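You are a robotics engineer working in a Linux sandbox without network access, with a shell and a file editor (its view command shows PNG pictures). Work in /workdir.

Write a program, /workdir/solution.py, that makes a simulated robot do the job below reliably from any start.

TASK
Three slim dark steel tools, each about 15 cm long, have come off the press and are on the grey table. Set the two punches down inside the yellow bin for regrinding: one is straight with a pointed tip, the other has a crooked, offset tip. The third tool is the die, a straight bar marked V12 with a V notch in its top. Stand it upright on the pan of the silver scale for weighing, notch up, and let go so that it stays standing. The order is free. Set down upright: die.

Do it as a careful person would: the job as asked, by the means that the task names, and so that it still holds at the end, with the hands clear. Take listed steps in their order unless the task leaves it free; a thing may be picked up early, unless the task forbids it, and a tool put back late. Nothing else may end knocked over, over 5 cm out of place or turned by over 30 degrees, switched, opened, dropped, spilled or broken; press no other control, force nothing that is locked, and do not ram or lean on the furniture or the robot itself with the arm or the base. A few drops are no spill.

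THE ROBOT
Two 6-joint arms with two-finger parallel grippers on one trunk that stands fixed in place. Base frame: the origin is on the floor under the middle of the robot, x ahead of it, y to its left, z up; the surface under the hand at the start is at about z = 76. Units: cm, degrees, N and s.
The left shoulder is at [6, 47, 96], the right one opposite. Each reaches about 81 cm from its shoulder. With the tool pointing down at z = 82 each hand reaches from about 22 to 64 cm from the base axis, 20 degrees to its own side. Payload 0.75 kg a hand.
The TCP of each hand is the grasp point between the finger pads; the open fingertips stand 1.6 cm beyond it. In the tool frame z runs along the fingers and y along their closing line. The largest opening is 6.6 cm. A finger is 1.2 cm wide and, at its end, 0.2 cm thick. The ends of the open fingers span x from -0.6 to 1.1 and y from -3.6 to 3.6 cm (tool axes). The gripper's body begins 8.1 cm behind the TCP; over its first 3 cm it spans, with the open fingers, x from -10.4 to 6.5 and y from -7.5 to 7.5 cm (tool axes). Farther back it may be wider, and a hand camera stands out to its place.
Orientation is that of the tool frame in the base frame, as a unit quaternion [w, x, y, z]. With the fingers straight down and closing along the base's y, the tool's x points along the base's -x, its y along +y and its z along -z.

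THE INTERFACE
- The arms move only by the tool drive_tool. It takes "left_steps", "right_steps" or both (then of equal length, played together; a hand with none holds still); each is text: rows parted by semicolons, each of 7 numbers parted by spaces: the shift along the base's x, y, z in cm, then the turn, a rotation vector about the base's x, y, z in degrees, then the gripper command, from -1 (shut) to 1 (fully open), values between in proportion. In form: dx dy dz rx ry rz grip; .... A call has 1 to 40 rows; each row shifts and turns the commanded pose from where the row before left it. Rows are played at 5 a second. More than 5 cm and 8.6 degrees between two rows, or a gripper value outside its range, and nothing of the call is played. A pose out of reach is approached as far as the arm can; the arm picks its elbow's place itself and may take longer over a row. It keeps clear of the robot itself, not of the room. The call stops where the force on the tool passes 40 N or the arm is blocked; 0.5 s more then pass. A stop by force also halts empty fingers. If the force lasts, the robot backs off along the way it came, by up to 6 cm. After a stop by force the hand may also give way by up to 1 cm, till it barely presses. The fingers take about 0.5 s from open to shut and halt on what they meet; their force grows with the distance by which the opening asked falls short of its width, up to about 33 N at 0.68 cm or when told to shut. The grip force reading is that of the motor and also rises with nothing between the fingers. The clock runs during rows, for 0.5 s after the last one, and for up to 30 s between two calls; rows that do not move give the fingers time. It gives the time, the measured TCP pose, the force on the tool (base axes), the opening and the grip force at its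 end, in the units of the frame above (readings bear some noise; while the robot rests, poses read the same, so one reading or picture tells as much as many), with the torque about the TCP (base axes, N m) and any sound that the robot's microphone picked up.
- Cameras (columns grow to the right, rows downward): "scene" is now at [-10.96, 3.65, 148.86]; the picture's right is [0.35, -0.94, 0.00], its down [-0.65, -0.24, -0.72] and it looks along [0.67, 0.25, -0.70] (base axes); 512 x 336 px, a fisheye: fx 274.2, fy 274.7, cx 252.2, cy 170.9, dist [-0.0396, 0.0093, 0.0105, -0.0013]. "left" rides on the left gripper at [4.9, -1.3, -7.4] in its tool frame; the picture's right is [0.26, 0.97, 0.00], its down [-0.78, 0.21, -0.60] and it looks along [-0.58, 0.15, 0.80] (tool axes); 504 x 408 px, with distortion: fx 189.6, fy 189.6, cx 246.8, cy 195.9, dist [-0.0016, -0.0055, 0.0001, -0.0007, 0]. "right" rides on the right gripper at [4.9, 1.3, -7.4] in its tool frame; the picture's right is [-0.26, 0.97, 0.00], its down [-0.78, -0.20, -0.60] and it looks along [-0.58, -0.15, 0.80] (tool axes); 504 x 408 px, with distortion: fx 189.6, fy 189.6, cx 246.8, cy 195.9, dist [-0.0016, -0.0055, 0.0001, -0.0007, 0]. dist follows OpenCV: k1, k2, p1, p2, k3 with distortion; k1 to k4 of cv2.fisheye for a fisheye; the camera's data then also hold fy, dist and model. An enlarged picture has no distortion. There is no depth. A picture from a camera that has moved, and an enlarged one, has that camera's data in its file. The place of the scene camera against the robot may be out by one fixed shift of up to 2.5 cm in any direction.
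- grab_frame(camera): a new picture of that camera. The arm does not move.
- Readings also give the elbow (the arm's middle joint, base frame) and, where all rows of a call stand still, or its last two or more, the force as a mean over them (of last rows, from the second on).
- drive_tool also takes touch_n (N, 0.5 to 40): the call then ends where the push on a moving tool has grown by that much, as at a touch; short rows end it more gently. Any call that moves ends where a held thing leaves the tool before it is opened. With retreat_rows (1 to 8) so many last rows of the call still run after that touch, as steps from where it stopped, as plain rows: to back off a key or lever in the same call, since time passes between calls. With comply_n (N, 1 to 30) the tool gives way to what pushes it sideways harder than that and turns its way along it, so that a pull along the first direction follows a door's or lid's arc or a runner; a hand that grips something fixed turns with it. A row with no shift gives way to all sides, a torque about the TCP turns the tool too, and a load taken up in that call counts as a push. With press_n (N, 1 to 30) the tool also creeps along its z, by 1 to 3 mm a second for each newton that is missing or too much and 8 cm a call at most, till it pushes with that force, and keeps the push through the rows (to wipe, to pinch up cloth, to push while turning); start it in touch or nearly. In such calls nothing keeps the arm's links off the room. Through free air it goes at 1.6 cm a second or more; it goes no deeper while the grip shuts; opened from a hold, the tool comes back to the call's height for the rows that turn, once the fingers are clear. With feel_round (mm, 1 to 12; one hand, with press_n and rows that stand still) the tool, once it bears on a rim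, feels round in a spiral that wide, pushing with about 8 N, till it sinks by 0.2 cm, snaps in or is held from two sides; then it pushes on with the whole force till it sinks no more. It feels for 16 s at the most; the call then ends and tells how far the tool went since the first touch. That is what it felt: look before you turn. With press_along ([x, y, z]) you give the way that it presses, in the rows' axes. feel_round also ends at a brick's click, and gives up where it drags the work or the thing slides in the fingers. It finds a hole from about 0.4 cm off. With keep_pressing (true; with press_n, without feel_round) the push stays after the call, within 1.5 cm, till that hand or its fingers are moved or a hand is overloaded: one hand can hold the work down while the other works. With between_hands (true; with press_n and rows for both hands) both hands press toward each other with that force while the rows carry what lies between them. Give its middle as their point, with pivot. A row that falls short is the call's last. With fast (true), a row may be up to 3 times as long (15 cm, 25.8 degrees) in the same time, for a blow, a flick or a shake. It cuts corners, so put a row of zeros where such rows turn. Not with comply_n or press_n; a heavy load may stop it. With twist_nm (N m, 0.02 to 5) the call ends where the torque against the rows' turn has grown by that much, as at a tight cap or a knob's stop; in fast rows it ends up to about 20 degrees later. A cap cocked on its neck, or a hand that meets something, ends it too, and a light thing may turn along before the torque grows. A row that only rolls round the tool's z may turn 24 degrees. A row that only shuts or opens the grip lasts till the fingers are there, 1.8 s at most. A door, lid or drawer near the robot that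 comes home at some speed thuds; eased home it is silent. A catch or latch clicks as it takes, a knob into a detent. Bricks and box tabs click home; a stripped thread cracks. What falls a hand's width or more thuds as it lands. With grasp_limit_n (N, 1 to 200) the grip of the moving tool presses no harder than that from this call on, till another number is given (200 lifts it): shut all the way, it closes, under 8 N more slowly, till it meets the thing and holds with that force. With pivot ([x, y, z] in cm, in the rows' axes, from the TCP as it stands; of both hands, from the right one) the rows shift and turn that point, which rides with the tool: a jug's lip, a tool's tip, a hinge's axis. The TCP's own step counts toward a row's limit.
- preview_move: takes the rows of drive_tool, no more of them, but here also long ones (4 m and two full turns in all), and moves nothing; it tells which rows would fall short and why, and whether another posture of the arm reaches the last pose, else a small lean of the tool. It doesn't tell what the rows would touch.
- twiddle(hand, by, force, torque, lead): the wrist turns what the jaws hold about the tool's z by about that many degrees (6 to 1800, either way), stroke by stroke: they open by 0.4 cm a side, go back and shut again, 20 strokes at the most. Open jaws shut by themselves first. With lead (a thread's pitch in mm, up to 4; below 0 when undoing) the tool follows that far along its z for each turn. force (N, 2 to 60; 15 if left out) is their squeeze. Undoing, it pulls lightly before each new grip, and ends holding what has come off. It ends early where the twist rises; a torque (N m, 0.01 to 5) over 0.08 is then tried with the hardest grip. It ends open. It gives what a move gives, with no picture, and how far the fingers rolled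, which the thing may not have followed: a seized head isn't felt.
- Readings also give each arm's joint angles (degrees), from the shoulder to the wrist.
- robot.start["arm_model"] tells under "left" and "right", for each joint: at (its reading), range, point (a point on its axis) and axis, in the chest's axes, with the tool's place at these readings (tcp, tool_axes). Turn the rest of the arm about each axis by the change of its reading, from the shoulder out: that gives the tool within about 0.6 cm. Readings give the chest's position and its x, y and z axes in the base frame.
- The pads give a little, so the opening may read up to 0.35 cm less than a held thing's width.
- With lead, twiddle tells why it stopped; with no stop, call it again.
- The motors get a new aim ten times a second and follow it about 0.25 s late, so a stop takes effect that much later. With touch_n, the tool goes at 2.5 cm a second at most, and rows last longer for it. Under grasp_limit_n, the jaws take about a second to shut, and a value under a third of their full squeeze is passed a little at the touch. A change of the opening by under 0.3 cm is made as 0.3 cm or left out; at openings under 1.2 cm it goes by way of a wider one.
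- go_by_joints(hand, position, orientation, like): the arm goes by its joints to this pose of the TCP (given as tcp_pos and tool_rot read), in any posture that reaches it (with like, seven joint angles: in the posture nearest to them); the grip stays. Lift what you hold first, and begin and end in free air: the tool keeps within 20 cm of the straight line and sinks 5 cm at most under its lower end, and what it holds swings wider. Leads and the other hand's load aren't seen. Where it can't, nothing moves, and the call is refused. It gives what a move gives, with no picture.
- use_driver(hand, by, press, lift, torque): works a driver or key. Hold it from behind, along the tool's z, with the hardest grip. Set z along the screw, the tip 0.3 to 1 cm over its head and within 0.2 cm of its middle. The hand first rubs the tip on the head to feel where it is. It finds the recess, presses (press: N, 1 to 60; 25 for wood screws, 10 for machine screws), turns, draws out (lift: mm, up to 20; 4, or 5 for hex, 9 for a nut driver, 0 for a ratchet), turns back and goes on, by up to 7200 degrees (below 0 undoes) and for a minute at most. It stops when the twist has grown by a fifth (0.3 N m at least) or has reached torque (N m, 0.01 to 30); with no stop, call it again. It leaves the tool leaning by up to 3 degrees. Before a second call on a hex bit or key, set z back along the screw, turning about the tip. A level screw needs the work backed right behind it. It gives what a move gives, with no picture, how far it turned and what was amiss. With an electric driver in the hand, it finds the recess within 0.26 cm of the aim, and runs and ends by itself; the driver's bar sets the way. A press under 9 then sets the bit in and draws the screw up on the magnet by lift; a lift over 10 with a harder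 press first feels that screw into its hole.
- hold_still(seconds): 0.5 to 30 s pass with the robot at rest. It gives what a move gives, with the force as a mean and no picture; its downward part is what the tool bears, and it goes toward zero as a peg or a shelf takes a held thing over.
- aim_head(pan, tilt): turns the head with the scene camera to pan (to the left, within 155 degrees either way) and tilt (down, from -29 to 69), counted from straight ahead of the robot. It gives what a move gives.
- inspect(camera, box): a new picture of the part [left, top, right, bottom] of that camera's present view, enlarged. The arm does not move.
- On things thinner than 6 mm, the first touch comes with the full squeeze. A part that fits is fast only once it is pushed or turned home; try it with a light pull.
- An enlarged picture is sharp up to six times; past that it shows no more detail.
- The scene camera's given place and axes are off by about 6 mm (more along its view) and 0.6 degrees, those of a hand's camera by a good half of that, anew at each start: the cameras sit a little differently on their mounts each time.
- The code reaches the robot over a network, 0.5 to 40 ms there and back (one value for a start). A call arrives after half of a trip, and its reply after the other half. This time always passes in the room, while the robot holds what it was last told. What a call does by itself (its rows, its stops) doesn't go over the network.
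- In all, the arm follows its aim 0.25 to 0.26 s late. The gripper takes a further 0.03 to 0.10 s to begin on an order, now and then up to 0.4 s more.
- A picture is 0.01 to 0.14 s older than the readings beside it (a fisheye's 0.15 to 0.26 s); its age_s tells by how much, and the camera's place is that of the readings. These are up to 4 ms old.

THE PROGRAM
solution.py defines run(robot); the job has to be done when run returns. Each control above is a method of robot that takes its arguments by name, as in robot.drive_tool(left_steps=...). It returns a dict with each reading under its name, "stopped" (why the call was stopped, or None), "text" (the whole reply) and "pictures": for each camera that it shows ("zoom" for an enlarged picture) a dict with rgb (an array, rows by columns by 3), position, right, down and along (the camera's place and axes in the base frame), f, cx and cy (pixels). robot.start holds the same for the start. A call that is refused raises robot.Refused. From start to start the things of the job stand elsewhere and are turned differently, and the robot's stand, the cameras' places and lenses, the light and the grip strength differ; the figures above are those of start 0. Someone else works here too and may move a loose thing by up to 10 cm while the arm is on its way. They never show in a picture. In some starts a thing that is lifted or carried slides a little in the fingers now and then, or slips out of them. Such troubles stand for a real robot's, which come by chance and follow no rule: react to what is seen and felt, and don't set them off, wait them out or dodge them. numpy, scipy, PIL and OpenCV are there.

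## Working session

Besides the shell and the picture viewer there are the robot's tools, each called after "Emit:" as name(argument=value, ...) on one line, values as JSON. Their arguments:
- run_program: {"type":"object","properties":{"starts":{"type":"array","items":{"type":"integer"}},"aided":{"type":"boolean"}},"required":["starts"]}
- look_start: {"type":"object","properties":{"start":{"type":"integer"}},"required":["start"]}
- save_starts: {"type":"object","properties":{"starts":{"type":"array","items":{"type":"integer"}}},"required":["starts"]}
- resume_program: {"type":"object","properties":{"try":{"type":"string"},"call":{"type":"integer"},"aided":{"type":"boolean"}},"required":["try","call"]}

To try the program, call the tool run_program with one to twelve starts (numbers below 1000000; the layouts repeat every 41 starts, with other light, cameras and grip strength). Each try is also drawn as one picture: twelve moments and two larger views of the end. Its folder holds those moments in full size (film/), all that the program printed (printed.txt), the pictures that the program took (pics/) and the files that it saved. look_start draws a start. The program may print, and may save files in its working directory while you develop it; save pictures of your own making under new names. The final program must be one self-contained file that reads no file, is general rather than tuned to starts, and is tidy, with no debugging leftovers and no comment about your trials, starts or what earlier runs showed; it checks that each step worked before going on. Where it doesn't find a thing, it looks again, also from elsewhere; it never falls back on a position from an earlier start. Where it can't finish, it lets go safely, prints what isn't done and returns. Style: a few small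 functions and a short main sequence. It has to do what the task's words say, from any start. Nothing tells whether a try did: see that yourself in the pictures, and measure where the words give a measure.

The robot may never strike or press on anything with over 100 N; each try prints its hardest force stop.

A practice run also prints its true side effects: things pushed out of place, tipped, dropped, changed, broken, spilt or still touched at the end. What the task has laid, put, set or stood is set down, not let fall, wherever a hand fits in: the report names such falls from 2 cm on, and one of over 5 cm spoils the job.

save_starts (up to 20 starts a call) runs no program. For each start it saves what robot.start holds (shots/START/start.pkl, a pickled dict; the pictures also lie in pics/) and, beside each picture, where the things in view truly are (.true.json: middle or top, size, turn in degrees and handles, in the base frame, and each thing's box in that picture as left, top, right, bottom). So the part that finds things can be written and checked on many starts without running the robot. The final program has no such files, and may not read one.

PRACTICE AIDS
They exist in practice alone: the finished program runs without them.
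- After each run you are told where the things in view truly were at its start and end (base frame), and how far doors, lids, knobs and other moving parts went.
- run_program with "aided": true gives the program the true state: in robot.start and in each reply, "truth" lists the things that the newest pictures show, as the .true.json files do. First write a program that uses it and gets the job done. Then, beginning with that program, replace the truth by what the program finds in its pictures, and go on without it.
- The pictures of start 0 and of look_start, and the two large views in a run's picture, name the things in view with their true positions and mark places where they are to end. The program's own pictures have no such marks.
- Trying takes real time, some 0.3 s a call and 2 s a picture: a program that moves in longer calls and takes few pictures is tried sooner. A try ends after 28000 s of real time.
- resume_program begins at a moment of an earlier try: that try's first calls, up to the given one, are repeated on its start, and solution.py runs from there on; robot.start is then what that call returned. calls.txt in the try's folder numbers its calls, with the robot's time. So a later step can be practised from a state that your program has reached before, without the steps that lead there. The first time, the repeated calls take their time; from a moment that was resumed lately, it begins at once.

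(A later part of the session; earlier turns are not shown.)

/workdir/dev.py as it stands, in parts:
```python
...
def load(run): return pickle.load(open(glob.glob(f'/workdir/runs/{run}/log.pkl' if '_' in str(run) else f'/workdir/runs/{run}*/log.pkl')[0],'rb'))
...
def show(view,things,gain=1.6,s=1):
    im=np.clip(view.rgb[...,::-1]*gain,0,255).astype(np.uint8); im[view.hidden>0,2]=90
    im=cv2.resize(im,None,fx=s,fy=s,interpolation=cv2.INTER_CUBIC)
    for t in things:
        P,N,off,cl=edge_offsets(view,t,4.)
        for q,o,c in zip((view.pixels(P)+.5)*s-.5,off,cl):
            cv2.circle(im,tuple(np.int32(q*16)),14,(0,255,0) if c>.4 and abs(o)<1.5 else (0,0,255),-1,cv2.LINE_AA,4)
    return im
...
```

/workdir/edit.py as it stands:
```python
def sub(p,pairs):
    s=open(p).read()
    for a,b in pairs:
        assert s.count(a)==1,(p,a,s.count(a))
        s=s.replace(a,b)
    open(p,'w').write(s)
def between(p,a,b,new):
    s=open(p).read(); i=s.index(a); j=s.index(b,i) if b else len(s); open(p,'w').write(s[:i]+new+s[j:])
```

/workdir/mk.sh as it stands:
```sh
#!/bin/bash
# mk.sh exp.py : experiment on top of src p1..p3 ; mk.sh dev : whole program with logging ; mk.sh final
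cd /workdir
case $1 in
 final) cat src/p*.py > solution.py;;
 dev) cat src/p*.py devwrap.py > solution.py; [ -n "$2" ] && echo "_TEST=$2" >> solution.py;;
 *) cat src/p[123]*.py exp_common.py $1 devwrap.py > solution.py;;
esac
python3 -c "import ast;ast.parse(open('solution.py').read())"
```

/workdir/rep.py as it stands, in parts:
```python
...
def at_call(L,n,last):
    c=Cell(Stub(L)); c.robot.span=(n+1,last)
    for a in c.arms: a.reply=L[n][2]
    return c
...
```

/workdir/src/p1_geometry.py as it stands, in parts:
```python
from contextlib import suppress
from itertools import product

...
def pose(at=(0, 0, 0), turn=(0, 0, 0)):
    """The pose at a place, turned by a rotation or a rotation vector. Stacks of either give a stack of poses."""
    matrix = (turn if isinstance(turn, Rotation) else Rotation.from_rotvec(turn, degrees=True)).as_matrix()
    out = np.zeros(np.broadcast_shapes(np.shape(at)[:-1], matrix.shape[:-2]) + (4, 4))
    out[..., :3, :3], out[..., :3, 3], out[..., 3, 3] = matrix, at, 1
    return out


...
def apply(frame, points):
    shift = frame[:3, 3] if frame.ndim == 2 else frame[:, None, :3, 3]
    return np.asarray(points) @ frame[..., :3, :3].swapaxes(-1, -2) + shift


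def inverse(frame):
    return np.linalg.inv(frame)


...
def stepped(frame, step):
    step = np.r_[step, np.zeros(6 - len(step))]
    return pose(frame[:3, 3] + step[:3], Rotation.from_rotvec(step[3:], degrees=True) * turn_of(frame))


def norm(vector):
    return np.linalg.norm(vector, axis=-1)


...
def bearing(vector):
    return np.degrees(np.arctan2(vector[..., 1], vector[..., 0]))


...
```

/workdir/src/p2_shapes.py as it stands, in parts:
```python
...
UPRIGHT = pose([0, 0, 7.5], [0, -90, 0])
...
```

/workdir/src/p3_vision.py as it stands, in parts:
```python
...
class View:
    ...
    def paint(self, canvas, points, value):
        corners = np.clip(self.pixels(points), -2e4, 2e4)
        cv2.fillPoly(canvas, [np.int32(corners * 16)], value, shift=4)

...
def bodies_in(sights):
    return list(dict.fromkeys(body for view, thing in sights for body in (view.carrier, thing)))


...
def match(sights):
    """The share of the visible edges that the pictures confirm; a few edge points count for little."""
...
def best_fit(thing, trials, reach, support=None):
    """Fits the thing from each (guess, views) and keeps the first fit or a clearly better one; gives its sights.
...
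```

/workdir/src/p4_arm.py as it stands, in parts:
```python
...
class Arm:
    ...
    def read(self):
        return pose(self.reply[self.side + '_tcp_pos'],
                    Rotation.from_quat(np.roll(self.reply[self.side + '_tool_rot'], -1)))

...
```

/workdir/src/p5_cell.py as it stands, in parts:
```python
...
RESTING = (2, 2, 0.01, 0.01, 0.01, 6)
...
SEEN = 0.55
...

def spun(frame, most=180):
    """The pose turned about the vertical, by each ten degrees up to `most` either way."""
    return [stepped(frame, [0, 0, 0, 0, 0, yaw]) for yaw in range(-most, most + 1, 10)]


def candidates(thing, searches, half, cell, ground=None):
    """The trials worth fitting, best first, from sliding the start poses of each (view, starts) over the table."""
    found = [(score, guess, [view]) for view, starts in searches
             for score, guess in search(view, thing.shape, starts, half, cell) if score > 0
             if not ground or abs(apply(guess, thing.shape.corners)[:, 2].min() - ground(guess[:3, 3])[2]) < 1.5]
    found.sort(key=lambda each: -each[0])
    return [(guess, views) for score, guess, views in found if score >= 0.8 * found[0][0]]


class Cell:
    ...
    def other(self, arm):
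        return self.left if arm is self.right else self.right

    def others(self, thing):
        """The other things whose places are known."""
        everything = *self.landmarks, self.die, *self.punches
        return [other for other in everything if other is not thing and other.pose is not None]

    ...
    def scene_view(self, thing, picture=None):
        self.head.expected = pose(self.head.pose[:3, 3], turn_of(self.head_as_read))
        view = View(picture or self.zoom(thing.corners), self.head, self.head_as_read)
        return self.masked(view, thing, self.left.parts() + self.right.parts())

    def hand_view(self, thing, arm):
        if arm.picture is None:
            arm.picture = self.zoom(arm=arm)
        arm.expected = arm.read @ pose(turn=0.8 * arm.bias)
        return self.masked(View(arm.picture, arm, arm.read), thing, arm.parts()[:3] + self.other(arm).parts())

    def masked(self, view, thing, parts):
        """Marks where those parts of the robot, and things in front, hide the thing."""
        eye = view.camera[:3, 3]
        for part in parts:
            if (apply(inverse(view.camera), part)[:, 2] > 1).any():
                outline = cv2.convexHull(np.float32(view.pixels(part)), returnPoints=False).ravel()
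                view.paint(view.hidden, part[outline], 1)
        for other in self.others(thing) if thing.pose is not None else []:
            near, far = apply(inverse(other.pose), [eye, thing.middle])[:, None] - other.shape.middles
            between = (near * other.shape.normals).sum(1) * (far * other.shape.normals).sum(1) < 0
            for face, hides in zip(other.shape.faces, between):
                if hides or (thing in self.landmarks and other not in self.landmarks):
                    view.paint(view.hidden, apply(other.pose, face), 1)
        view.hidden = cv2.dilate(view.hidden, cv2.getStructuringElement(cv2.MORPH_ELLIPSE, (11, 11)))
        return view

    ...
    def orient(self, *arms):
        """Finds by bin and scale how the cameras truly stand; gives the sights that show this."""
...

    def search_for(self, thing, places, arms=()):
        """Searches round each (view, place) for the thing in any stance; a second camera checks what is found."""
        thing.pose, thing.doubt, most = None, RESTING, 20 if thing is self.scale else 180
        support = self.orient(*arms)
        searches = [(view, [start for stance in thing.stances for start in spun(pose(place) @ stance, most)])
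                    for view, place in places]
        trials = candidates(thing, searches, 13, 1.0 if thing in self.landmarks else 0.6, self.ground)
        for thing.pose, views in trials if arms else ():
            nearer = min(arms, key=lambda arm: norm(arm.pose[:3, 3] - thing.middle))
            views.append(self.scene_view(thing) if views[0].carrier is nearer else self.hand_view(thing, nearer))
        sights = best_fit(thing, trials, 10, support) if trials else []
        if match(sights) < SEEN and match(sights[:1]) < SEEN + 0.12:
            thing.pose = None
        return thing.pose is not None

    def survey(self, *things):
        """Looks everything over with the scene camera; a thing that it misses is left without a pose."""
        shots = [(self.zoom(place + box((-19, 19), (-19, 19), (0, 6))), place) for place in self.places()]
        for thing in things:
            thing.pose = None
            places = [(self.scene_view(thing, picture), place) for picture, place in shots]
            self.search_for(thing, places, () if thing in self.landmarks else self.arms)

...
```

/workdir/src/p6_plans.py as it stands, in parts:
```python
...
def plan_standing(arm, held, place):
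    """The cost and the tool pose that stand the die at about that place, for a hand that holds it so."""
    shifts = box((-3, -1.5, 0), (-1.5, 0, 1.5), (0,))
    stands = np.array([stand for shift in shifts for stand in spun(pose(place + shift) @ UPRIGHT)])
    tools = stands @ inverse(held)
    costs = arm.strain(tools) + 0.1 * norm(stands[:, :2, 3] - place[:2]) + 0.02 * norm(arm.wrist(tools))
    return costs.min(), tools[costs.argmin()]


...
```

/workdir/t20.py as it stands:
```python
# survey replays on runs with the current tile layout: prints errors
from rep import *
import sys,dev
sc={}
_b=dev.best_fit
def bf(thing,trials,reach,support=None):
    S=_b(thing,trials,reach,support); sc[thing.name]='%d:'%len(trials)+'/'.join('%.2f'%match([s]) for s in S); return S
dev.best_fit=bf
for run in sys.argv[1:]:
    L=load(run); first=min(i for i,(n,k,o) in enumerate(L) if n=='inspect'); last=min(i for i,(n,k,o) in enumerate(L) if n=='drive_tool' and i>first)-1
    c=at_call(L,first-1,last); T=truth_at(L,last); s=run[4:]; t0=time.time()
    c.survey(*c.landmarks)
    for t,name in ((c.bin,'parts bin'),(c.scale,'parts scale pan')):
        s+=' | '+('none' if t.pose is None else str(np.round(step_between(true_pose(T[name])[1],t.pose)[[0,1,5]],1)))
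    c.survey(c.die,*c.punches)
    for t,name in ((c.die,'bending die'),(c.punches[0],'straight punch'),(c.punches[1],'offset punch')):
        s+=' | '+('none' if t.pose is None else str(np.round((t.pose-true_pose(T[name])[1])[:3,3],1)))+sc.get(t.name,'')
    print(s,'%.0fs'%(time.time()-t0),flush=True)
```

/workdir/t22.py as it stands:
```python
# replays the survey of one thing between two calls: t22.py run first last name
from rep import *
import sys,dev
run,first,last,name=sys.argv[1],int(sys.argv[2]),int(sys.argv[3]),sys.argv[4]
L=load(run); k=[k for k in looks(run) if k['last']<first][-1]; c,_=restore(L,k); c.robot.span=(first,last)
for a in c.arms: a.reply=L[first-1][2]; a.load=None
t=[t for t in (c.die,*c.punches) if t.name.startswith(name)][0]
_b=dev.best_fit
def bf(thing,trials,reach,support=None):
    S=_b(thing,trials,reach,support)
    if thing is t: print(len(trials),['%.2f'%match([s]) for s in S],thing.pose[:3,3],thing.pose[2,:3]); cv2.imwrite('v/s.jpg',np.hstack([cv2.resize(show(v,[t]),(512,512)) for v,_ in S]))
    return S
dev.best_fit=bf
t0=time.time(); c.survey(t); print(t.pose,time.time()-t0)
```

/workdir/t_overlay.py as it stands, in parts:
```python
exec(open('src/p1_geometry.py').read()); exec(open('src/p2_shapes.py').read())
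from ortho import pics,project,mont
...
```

View /workdir/v/s.jpg

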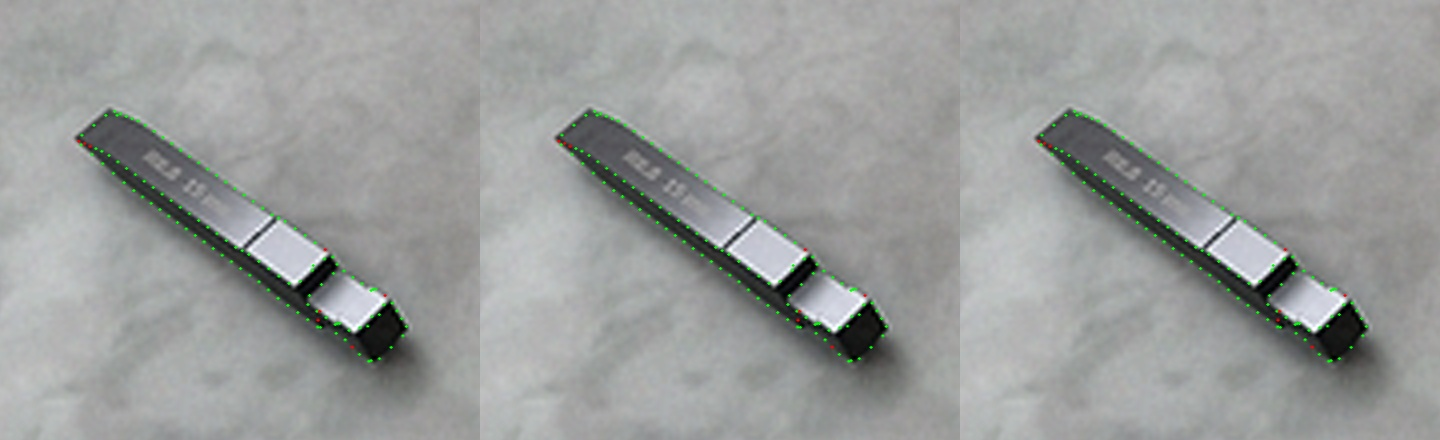

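```bash
cd /workdir && export OMP_NUM_THREADS=1 OPENBLAS_NUM_THREADS=1 && for r in 21 16 4 31; do W=130 ./ev.sh 016_start$r 0 40 | grep search_for | sed -n 3,5p; done; python3 - <<'EOF'
from edit import *
between('src/p5_cell.py','def spun(','def candidates','''def spun(frame, most=180, step=5):
    """The pose turned about the vertical, step by step up to `most` degrees either way."""
    return [stepped(frame, [0, 0, 0, 0, 0, yaw]) for yaw in range(-most, most + 1, step)]


''')
sub('src/p6_plans.py',[("spun(pose(place + shift) @ UPRIGHT)","spun(pose(place + shift) @ UPRIGHT, step=10)")])
between('src/p5_cell.py','    def search_for(','    def survey','''    def search_for(self, thing, places, arms=()):
        """Searches round each (view, place) for the thing, stance by stance; a second camera checks what is found."""
        thing.pose, thing.doubt, most = None, RESTING, 20 if thing is self.scale else 180
        support, best = self.orient(*arms), (SEEN, None)
        for stance in thing.stances:
            searches = [(view, spun(pose(place) @ stance, most)) for view, place in places]
            trials = candidates(thing, searches, 13, 1.0 if thing in self.landmarks else 0.6, self.ground)
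            for thing.pose, views in trials if arms else ():
                nearer = min(arms, key=lambda arm: norm(arm.pose[:3, 3] - thing.middle))
                views.append(self.scene_view(thing) if views[0].carrier is nearer else self.hand_view(thing, nearer))
            sights = best_fit(thing, trials, 10, support) if trials else []
            best = max(best, (max(match(sights), match(sights[:1]) - 0.1), thing.pose), key=lambda each: each[0])
            if best[0] > SEEN + 0.08:
                break
        thing.pose = thing.expected = best[1]
        return thing.pose is not None

''')
between('src/p5_cell.py','        for other in self.others(thing) if thing.pose','        view.hidden = cv2.dilate','''        for other in self.others(thing):
            if other not in self.landmarks and (thing.pose is None or thing in self.landmarks):
                hides = np.ones(len(other.shape.faces), bool)
            elif thing.pose is not None:
                near, far = apply(inverse(other.pose), [eye, thing.middle])[:, None] - other.shape.middles
                hides = (near * other.shape.normals).sum(1) * (far * other.shape.normals).sum(1) < 0
            else:
                continue
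            for face in compress(other.shape.faces, hides):
                view.paint(view.hidden, apply(other.pose, face), 1)
''')
sub('src/p1_geometry.py',[("import product","import compress, product")])
s=open('t20.py').read().replace("sc[thing.name]='%d:'%len(trials)+","sc[thing.name]=sc.get(thing.name,'')+' %d:'%len(trials)+"); open('t20.py','w').write(s)
EOF
python3 t22.py 016_start22 197 210 straight | head -4; ls runs | grep -E '^016_' | xargs -P2 -n6 python3 t20.py | sed 's/  */ /g' | cut -d'|' -f1,4-
```

```text
[ 27 8.7] search_for True 0.67 die at [ 49.2 -22. 83.5] az 178 lean 0.0 low 76.00 ax [0. 0.] | TRUE [48.8, -21.2, 83.5] yaw -90.0 
[ 29 8.7] search_for True 0.72 straight punch at [41.2 30.7 76.7] az 90 lean 90.0 low 76.00 | TRUE [41.0, 31.0, 76.7] yaw -90.0 ti
[ 31 8.7] search_for True 0.66 offset punch at [ 36.8 -14.2 76.8] az -90 lean 90.0 low 76.00 | TRUE [36.5, -14.0, 76.7] yaw -171.0
[ 27 8.2] search_for True 0.71 die at [ 39.6 -33.7 83.5] az 151 lean 0.0 low 76.00 ax [0. 0.] | TRUE [39.7, -32.9, 83.5] yaw -116.
[ 29 8.2] search_for True 0.69 straight punch at [36.5 25.6 76.7] az 90 lean 90.0 low 76.00 | TRUE [36.0, 26.0, 76.7] yaw -90.0 ti
[ 31 8.2] search_for True 0.65 offset punch at [ 31.9 -19.7 76.7] az -90 lean 90.0 low 76.00 | TRUE [31.5, -19.0, 76.7] yaw -171.0
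[ 27 8.7] search_for True 0.84 die at [ 43.3 -15.8 83.5] az 32 lean 0.0 low 76.00 ax [-0. 0.] | TRUE [42.7, -15.5, 83.5] yaw 123.0
[ 29 8.7] search_for True 0.61 straight punch at [35.7 30.7 76.7] az 91 lean 90.0 low 76.00 | TRUE [36.0, 31.0, 76.7] yaw -90.0 ti
[ 31 8.7] search_for True 0.68 offset punch at [ 31.9 -14.5 76.7] az -89 lean 90.0 low 76.00 | TRUE [31.5, -14.0, 76.7] yaw -171.0
[ 27 9.6] search_for True 0.80 die at [ 46.1 -28.6 83.5] az -117 lean 0.0 low 76.00 ax [-0. -0.] | TRUE [44.8, -28.3, 83.5] yaw -3
[ 29 9.6] search_for True 0.62 straight punch at [36.2 31.1 76.7] az 90 lean 90.0 low 76.00 | TRUE [36.0, 31.0, 76.7] yaw -90.0 ti
[ 31 9.6] search_for True 0.69 offset punch at [ 32. -13.7 76.7] az -89 lean 90.0 low 76.00 | TRUE [31.5, -14.0, 76.7] yaw -171.0 
9 ['0.33', '0.47'] [57.13 13.8  76.75] [0. 0. 1.]
3 ['0.79', '0.50'] [32.62 38.71 77.31] [-0.04  1.   -0.  ]
[[ 0.54  0.02  0.84 32.62]
 [ 0.84  0.03 -0.54 38.71]
start1 | [ 0.6 0.1 -0. ] 6:0.73/0.75 | [0.5 0.2 0. ] 2:0.79/0.51 | [ 0.9 -0.1 -0. ] 1:0.75/0.57 24s
start22 | [-0.5 -0.1 -0. ] 3:0.84/0.78 | [-0.3 0.3 -0. ] 1:0.81/0.47 | [-0.2 -0. -0. ] 1:0.79/0.35 25s
start12 | [ 0.4 -0.4 -0. ] 6:0.73/0.75 3:0.79/0.61 | [ 0.5 -0. 0. ] 2:0.79/0.51 2:0.79/0.37 | [ 0.4 -0.4 -0. ] 1:0.75/0.57 1:0.76/0.51 21s
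start27 | [ 0.3 -0.5 -0. ] 3:0.84/0.78 8:0.73/0.79 | [-0.2 -0.7 -0. ] 1:0.81/0.47 5:0.72/0.46 19:0.44/0.46 | [ 0.1 -0.6 -0. ] 1:0.79/0.35 1:0.76/0.60 34s
start16 | [-0.1 -0.8 -0. ] 6:0.73/0.75 3:0.79/0.61 3:0.54/0.77 | [ 0.5 -0.4 -0. ] 2:0.79/0.51 2:0.79/0.37 2:0.76/0.53 | [ 0.4 -0.7 -0. ] 1:0.75/0.57 1:0.76/0.51 1:0.73/0.51 22s
start29 | [ 0.2 -0.4 -0. ] 3:0.84/0.78 8:0.73/0.79 6:0.84/0.78 | [0.4 0.2 0. ] 1:0.81/0.47 5:0.72/0.46 19:0.44/0.46 2:0.75/0.48 | [ 0.5 -0.1 -0. ] 1:0.79/0.35 1:0.76/0.60 1:0.74/0.54 23s
start18 | [ 0.6 0.5 -0. ] 6:0.73/0.75 3:0.79/0.61 3:0.54/0.77 3:0.75/0.66 | [ 0.9 1.1 -0. ] 2:0.79/0.51 2:0.79/0.37 2:0.76/0.53 3:0.78/0.55 | [ 0.6 0.7 -0. ] 1:0.75/0.57 1:0.76/0.51 1:0.73/0.51 1:0.72/0.40 22s
start19 | [ 0.4 -0.3 -0. ] 6:0.73/0.75 3:0.79/0.61 3:0.54/0.77 3:0.75/0.66 3:0.78/0.72 | [ 0.1 -0. -0. ] 2:0.79/0.51 2:0.79/0.37 2:0.76/0.53 3:0.78/0.55 1:0.77/0.56 | [ 0.2 -0.2 -0. ] 1:0.75/0.57 1:0.76/0.51 1:0.73/0.51 1:0.72/0.40 1:0.75/0.36 21s
start31 | [ 1.2 -0.3 -0. ] 3:0.84/0.78 8:0.73/0.79 6:0.84/0.78 9:0.76/0.64 | [ 0.2 0.1 -0. ] 1:0.81/0.47 5:0.72/0.46 19:0.44/0.46 2:0.75/0.48 10:0.54/0.61 11:0.40/0.49 | [ 0.5 0.3 -0. ] 1:0.79/0.35 1:0.76/0.60 1:0.74/0.54 1:0.72/0.54 31s
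start4 | [ 0.6 -0.3 -0. ] 3:0.84/0.78 8:0.73/0.79 6:0.84/0.78 9:0.76/0.64 3:0.74/0.84 | [-0.3 -0.3 -0. ] 1:0.81/0.47 5:0.72/0.46 19:0.44/0.46 2:0.75/0.48 10:0.54/0.61 11:0.40/0.49 5:0.60/0.57 17:0.40/0.58 | [ 0.4 -0.5 -0. ] 1:0.79/0.35 1:0.76/0.60 1:0.74/0.54 1:0.72/0.54 1:0.71/0.54 32s
start21 | none 6:0.73/0.75 3:0.79/0.61 3:0.54/0.77 3:0.75/0.66 3:0.78/0.72 8:0.60/0.37 3:0.36/0.22 17:0.45/0.00 | [ 0.1 -0.4 -0. ] 2:0.79/0.51 2:0.79/0.37 2:0.76/0.53 3:0.78/0.55 1:0.77/0.56 8:0.67/0.70 | [ 0.3 -0.3 -0. ] 1:0.75/0.57 1:0.76/0.51 1:0.73/0.51 1:0.72/0.40 1:0.75/0.36 1:0.75/0.45 38s
start7 | [ 0.6 -0.6 -0. ] 3:0.84/0.78 8:0.73/0.79 6:0.84/0.78 9:0.76/0.64 3:0.74/0.84 3:0.71/0.71 | [ 0.2 -0.7 -0. ] 1:0.81/0.47 5:0.72/0.46 19:0.44/0.46 2:0.75/0.48 10:0.54/0.61 11:0.40/0.49 5:0.60/0.57 17:0.40/0.58 1:0.78/0.55 | [ 0.5 -0.9 -0. ] 1:0.79/0.35 1:0.76/0.60 1:0.74/0.54 1:0.72/0.54 1:0.71/0.54 1:0.76/0.49 20s
```

```bash
cd /workdir && export OMP_NUM_THREADS=1 OPENBLAS_NUM_THREADS=1 && sed -i 's/^    L=load(run); first=min/    sc.clear(); L=load(run); first=min/' t20.py && cat > t24.py <<'EOF'
# shows all trials of the first survey for one thing: t24.py run name
from rep import *
import sys,dev
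run,name=sys.argv[1:3]
L=load(run); first=min(i for i,(n,k,o) in enumerate(L) if n=='inspect'); last=min(i for i,(n,k,o) in enumerate(L) if n=='drive_tool' and i>first)-1
c=at_call(L,first-1,last); c.survey(*c.landmarks); t=[t for t in (c.die,*c.punches) if t.name.startswith(name)][0]; t.stances=t.stances[:1]
_b=dev.best_fit
def bf(thing,trials,reach,support=None):
    if thing is t:
        B=bodies_in(support); P=[b.pose for b in B]
        for tr in trials:
            S=_b(thing,[tr],reach,support); print(tr[0][:3,3],bearing(tr[0][:3,1]).round(),'->',thing.pose[:3,3],bearing(thing.pose[:3,1]).round(),['%.2f'%match([s]) for s in S])
            for b,p in zip(B,P): b.pose=p
    S=_b(thing,trials,reach,support)
    if thing is t: cv2.imwrite('v/s.jpg',np.hstack([np.pad(show(v,[t],s=2),((0,1024-2*v.rgb.shape[0]),(0,0),(0,0))) for v,_ in S]))
    return S
dev.best_fit=bf
c.survey(t)
EOF
python3 t24.py 016_start21 die
```

```text
[ 46.8 -22.   83.5] -20.0 -> [ 48.06 -21.74  83.5 ] -22.0 ['0.60', '0.37']
[ 46.8 -22.   83.5] 160.0 -> [ 48.06 -21.74  83.5 ] 158.0 ['0.60', '0.37']
[ 49.8 -23.2  83.5] 160.0 -> [ 49.4  -22.54  83.5 ] 158.0 ['0.57', '0.38']
[ 49.8 -23.2  83.5] -15.0 -> [ 49.4  -22.53  83.5 ] -21.0 ['0.58', '0.38']
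[ 49.8 -23.2  83.5] 155.0 -> [ 49.17 -22.53  83.5 ] 158.0 ['0.56', '0.41']
[ 49.8 -23.2  83.5] -30.0 -> [ 49.15 -22.55  83.5 ] -22.0 ['0.57', '0.41']
[ 46.8 -22.   83.5] -15.0 -> [ 48.09 -21.73  83.5 ] -22.0 ['0.51', '0.37']
[ 52.8 -24.4  83.5] 155.0 -> [ 51.66 -23.9   83.5 ] 158.0 ['0.63', '0.04']
```

View /workdir/v/s.jpg

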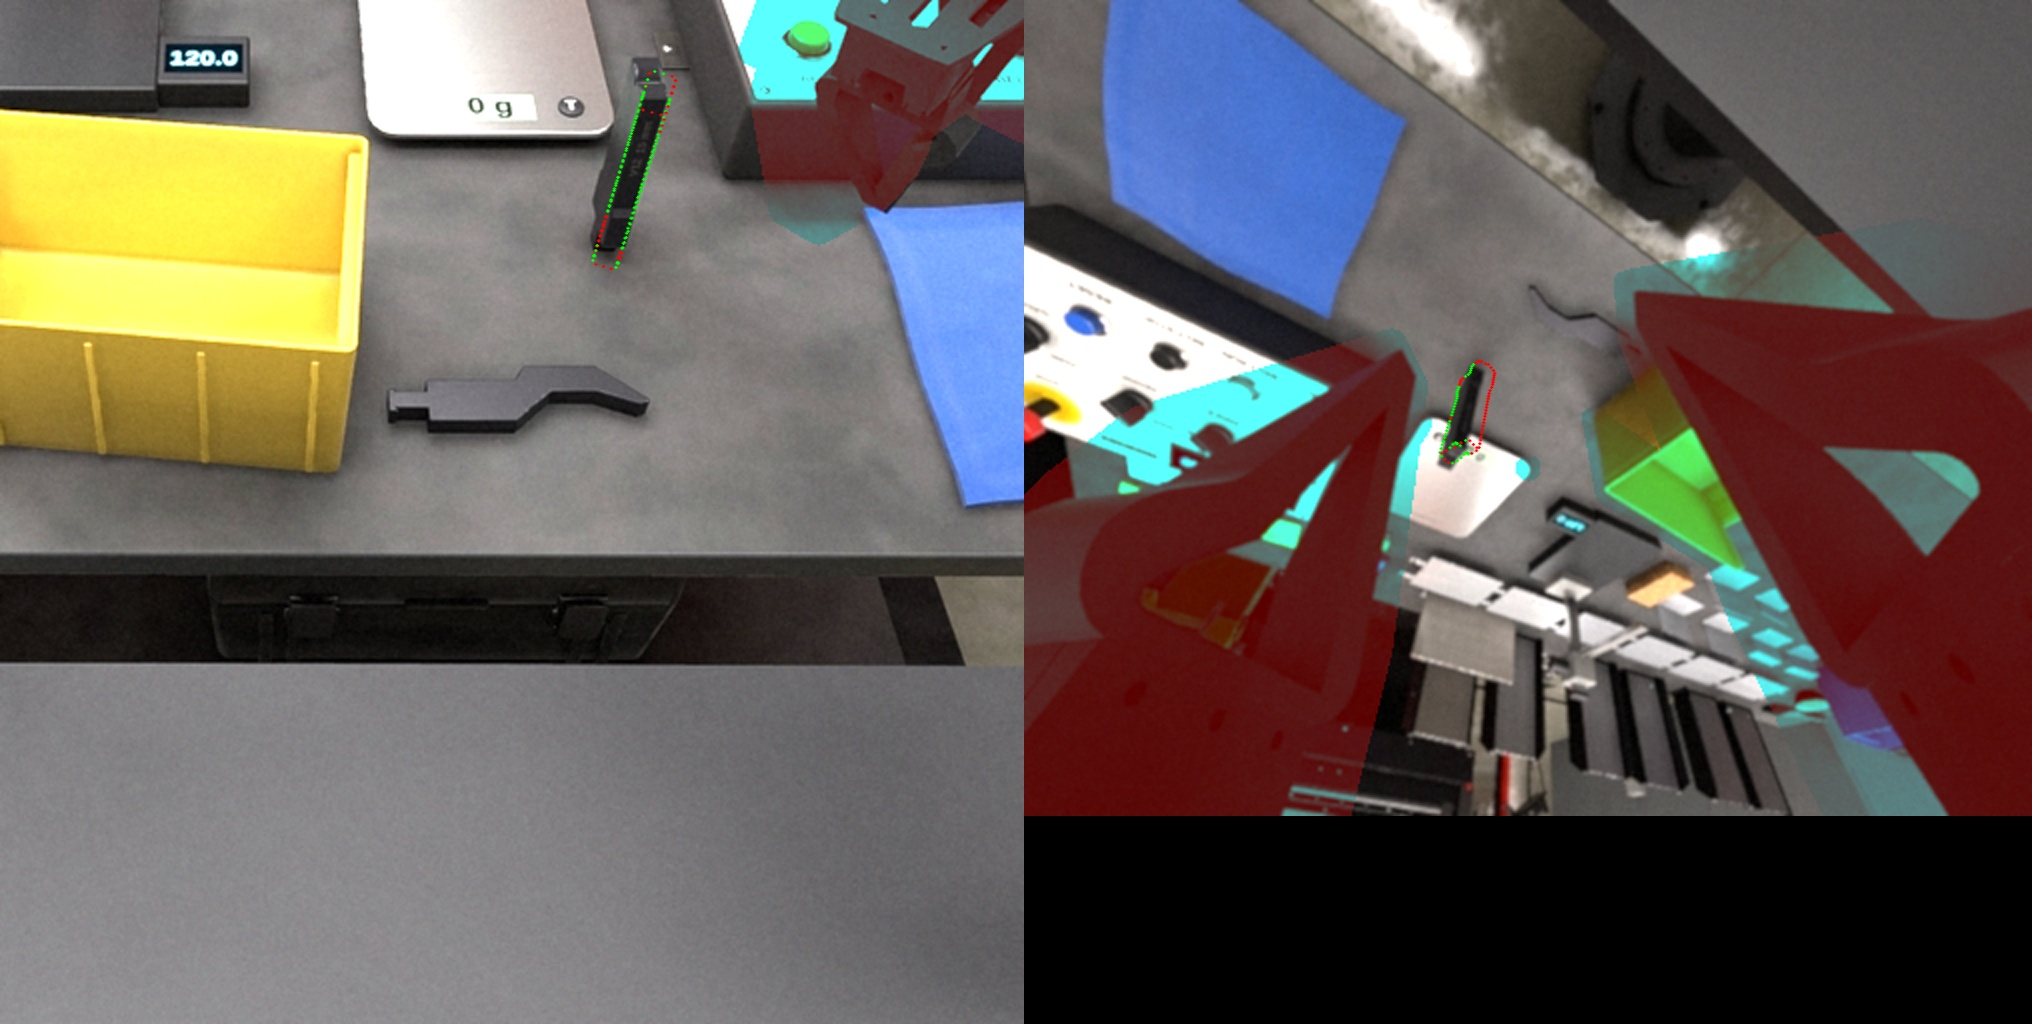

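```bash
cd /workdir && export OMP_NUM_THREADS=1 OPENBLAS_NUM_THREADS=1 && python3 - <<'EOF'
from edit import *
sub('src/p5_cell.py',[('''            sights = best_fit(thing, trials, 10, support) if trials else []
''','''            if not trials:
                continue
            sights = best_fit(thing, trials, 10, support)
            if thing.stands:
                views = [view for view, _ in sights]
                sights = best_fit(thing, [(guess, views) for guess in spun(thing.pose, 80, 20)], 10, support)
''')])
EOF
ls runs | grep -E '^01[456]_' | xargs -P2 -n12 python3 t20.py | sed 's/  */ /g' | cut -d'|' -f1,4-
```

```text
start1 | [ 0.6 0.1 -0. ] 6:0.73/0.75 9:0.72/0.75 | [0.5 0.2 0. ] 1:0.79/0.51 | [ 0.9 -0.1 -0. ] 1:0.75/0.57 24s
start10 | [-0.3 -0.1 -0. ] 3:0.76/0.68 9:0.74/0.73 | [ 0.2 0.3 -0. ] 3:0.69/0.59 | [-0.2 0.2 -0. ] 2:0.71/0.52 24s
start12 | [ 0.4 -0.4 -0. ] 3:0.79/0.61 9:0.79/0.63 | [ 0.5 -0.1 0. ] 2:0.79/0.38 | [ 0.4 -0.4 -0. ] 1:0.76/0.51 23s
start11 | [ 0.4 0.2 -0. ] 6:0.76/0.87 9:0.76/0.87 | [-0.1 0.2 -0. ] 2:0.76/0.54 | [0.5 0.1 0. ] 1:0.78/0.60 24s
start16 | [ 0. -0.7 -0. ] 3:0.54/0.77 9:0.48/0.82 | [ 0.5 -0.4 -0. ] 2:0.77/0.53 | [ 0.4 -0.7 -0. ] 1:0.73/0.51 24s
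start13 | [ 0.2 0.1 -0. ] 6:0.66/0.75 9:0.64/0.84 | [-0.2 0.5 0. ] 2:0.77/0.65 | [ 0.1 0.2 -0. ] 1:0.72/0.56 22s
start15 | [ 0.3 -0.6 -0. ] 6:0.81/0.65 9:0.81/0.65 | [-0. -0.4 -0. ] 1:0.80/0.62 | [ 0.3 -0.5 -0. ] 2:0.77/0.42 24s
start18 | [ 0.7 0.6 -0. ] 3:0.75/0.66 9:0.72/0.68 | [0.9 1. 0. ] 2:0.78/0.55 | [ 0.6 0.7 -0. ] 1:0.72/0.40 25s
start19 | [ 0.4 -0.3 -0. ] 3:0.78/0.72 9:0.78/0.72 | [ 0.1 -0. -0. ] 1:0.77/0.56 | [ 0.2 -0.2 -0. ] 1:0.75/0.36 25s
start20 | [ 0.8 -0.6 -0. ] 12:0.64/0.35 9:0.67/0.34 | [ 0.3 -0.2 -0. ] 2:0.76/0.55 | [ 0.5 -0.4 -0. ] 1:0.72/0.50 28s
start21 | [ 0.4 -0.8 0. ] 8:0.60/0.37 9:0.52/0.70 | [ 0.2 -0.3 -0. ] 1:0.67/0.69 | [ 0.3 -0.3 0. ] 1:0.75/0.45 26s
start3 | [ 0.8 0.1 -0. ] 6:0.76/0.80 9:0.76/0.81 | [ 0.6 0.2 -0. ] 2:0.76/0.59 | [0.5 0. 0. ] 3:0.74/0.54 25s
start22 | [-0.5 -0.2 -0. ] 3:0.84/0.78 9:0.84/0.80 | [-0.3 0.3 -0. ] 1:0.80/0.47 | [-0.2 0. -0. ] 1:0.79/0.36 25s
start6 | [ 0.4 0.1 -0. ] 11:0.82/0.74 9:0.82/0.74 | [-0. 0.2 -0. ] 2:0.73/0.50 | [0.1 0.2 0. ] 1:0.79/0.55 25s
start27 | [ 0.3 -0.6 -0. ] 8:0.73/0.79 9:0.72/0.80 | [-0.2 -0.7 -0. ] 4:0.73/0.45 | [ 0.1 -0.6 -0. ] 1:0.75/0.60 25s
start8 | [ 0.8 -0.2 -0. ] 6:0.74/0.71 9:0.75/0.72 | [ 0.7 0.1 -0. ] 7:0.61/0.67 | [ 0.7 -0.2 0. ] 1:0.74/0.48 26s
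start29 | [ 0.2 -0.4 -0. ] 6:0.84/0.78 9:0.84/0.78 | [0.4 0.2 0. ] 2:0.75/0.47 | [ 0.5 -0.1 -0. ] 1:0.74/0.54 24s
start23 | [ 0.1 0.3 -0. ] 3:0.69/0.00 9:0.71/0.00 | [ 0.5 0.3 -0. ] 1:0.78/0.68 | [ 0.4 0.2 -0. ] 1:0.73/0.00 25s
start24 | [ 0.4 0.2 -0. ] 3:0.76/0.00 9:0.76/0.00 | [ 0.1 -0.4 -0. ] 1:0.75/0.62 | [-0.1 -0.4 -0. ] 1:0.75/0.00 24s
start31 | [ 1.3 -0.2 -0. ] 9:0.76/0.64 9:0.76/0.66 | [ 0.2 0.1 -0. ] 7:0.54/0.61 11:0.40/0.48 | [ 0.5 0.3 -0. ] 1:0.72/0.54 36s
start25 | [-0.2 0.3 -0. ] 3:0.71/0.00 9:0.71/0.00 | [ 0.4 0.6 -0. ] 3:0.79/0.65 | [-0.2 0.3 -0. ] 1:0.74/0.00 25s
start4 | [ 0.6 -0.3 -0. ] 3:0.74/0.84 9:0.74/0.83 | [-0.3 -0.3 -0. ] 5:0.60/0.57 17:0.40/0.58 | [ 0.4 -0.5 -0. ] 1:0.71/0.54 35s
start26 | [ 0.9 -0.4 -0. ] 4:0.76/0.00 9:0.76/0.00 | [-0.1 -0. 0. ] 3:0.73/0.23 | [-0.2 -0.3 0. ] 1:0.75/0.00 23s
start7 | [ 0.6 -0.6 -0. ] 3:0.71/0.71 9:0.71/0.72 | [ 0.2 -0.7 -0. ] 1:0.78/0.56 | [ 0.5 -0.9 -0. ] 1:0.76/0.49 24s
```

```bash
cd /workdir && ./mk.sh dev "{'die':(1,6),'straight punch':(3,9),'offset punch':(3,9)}"
```

```text
(no output)
```

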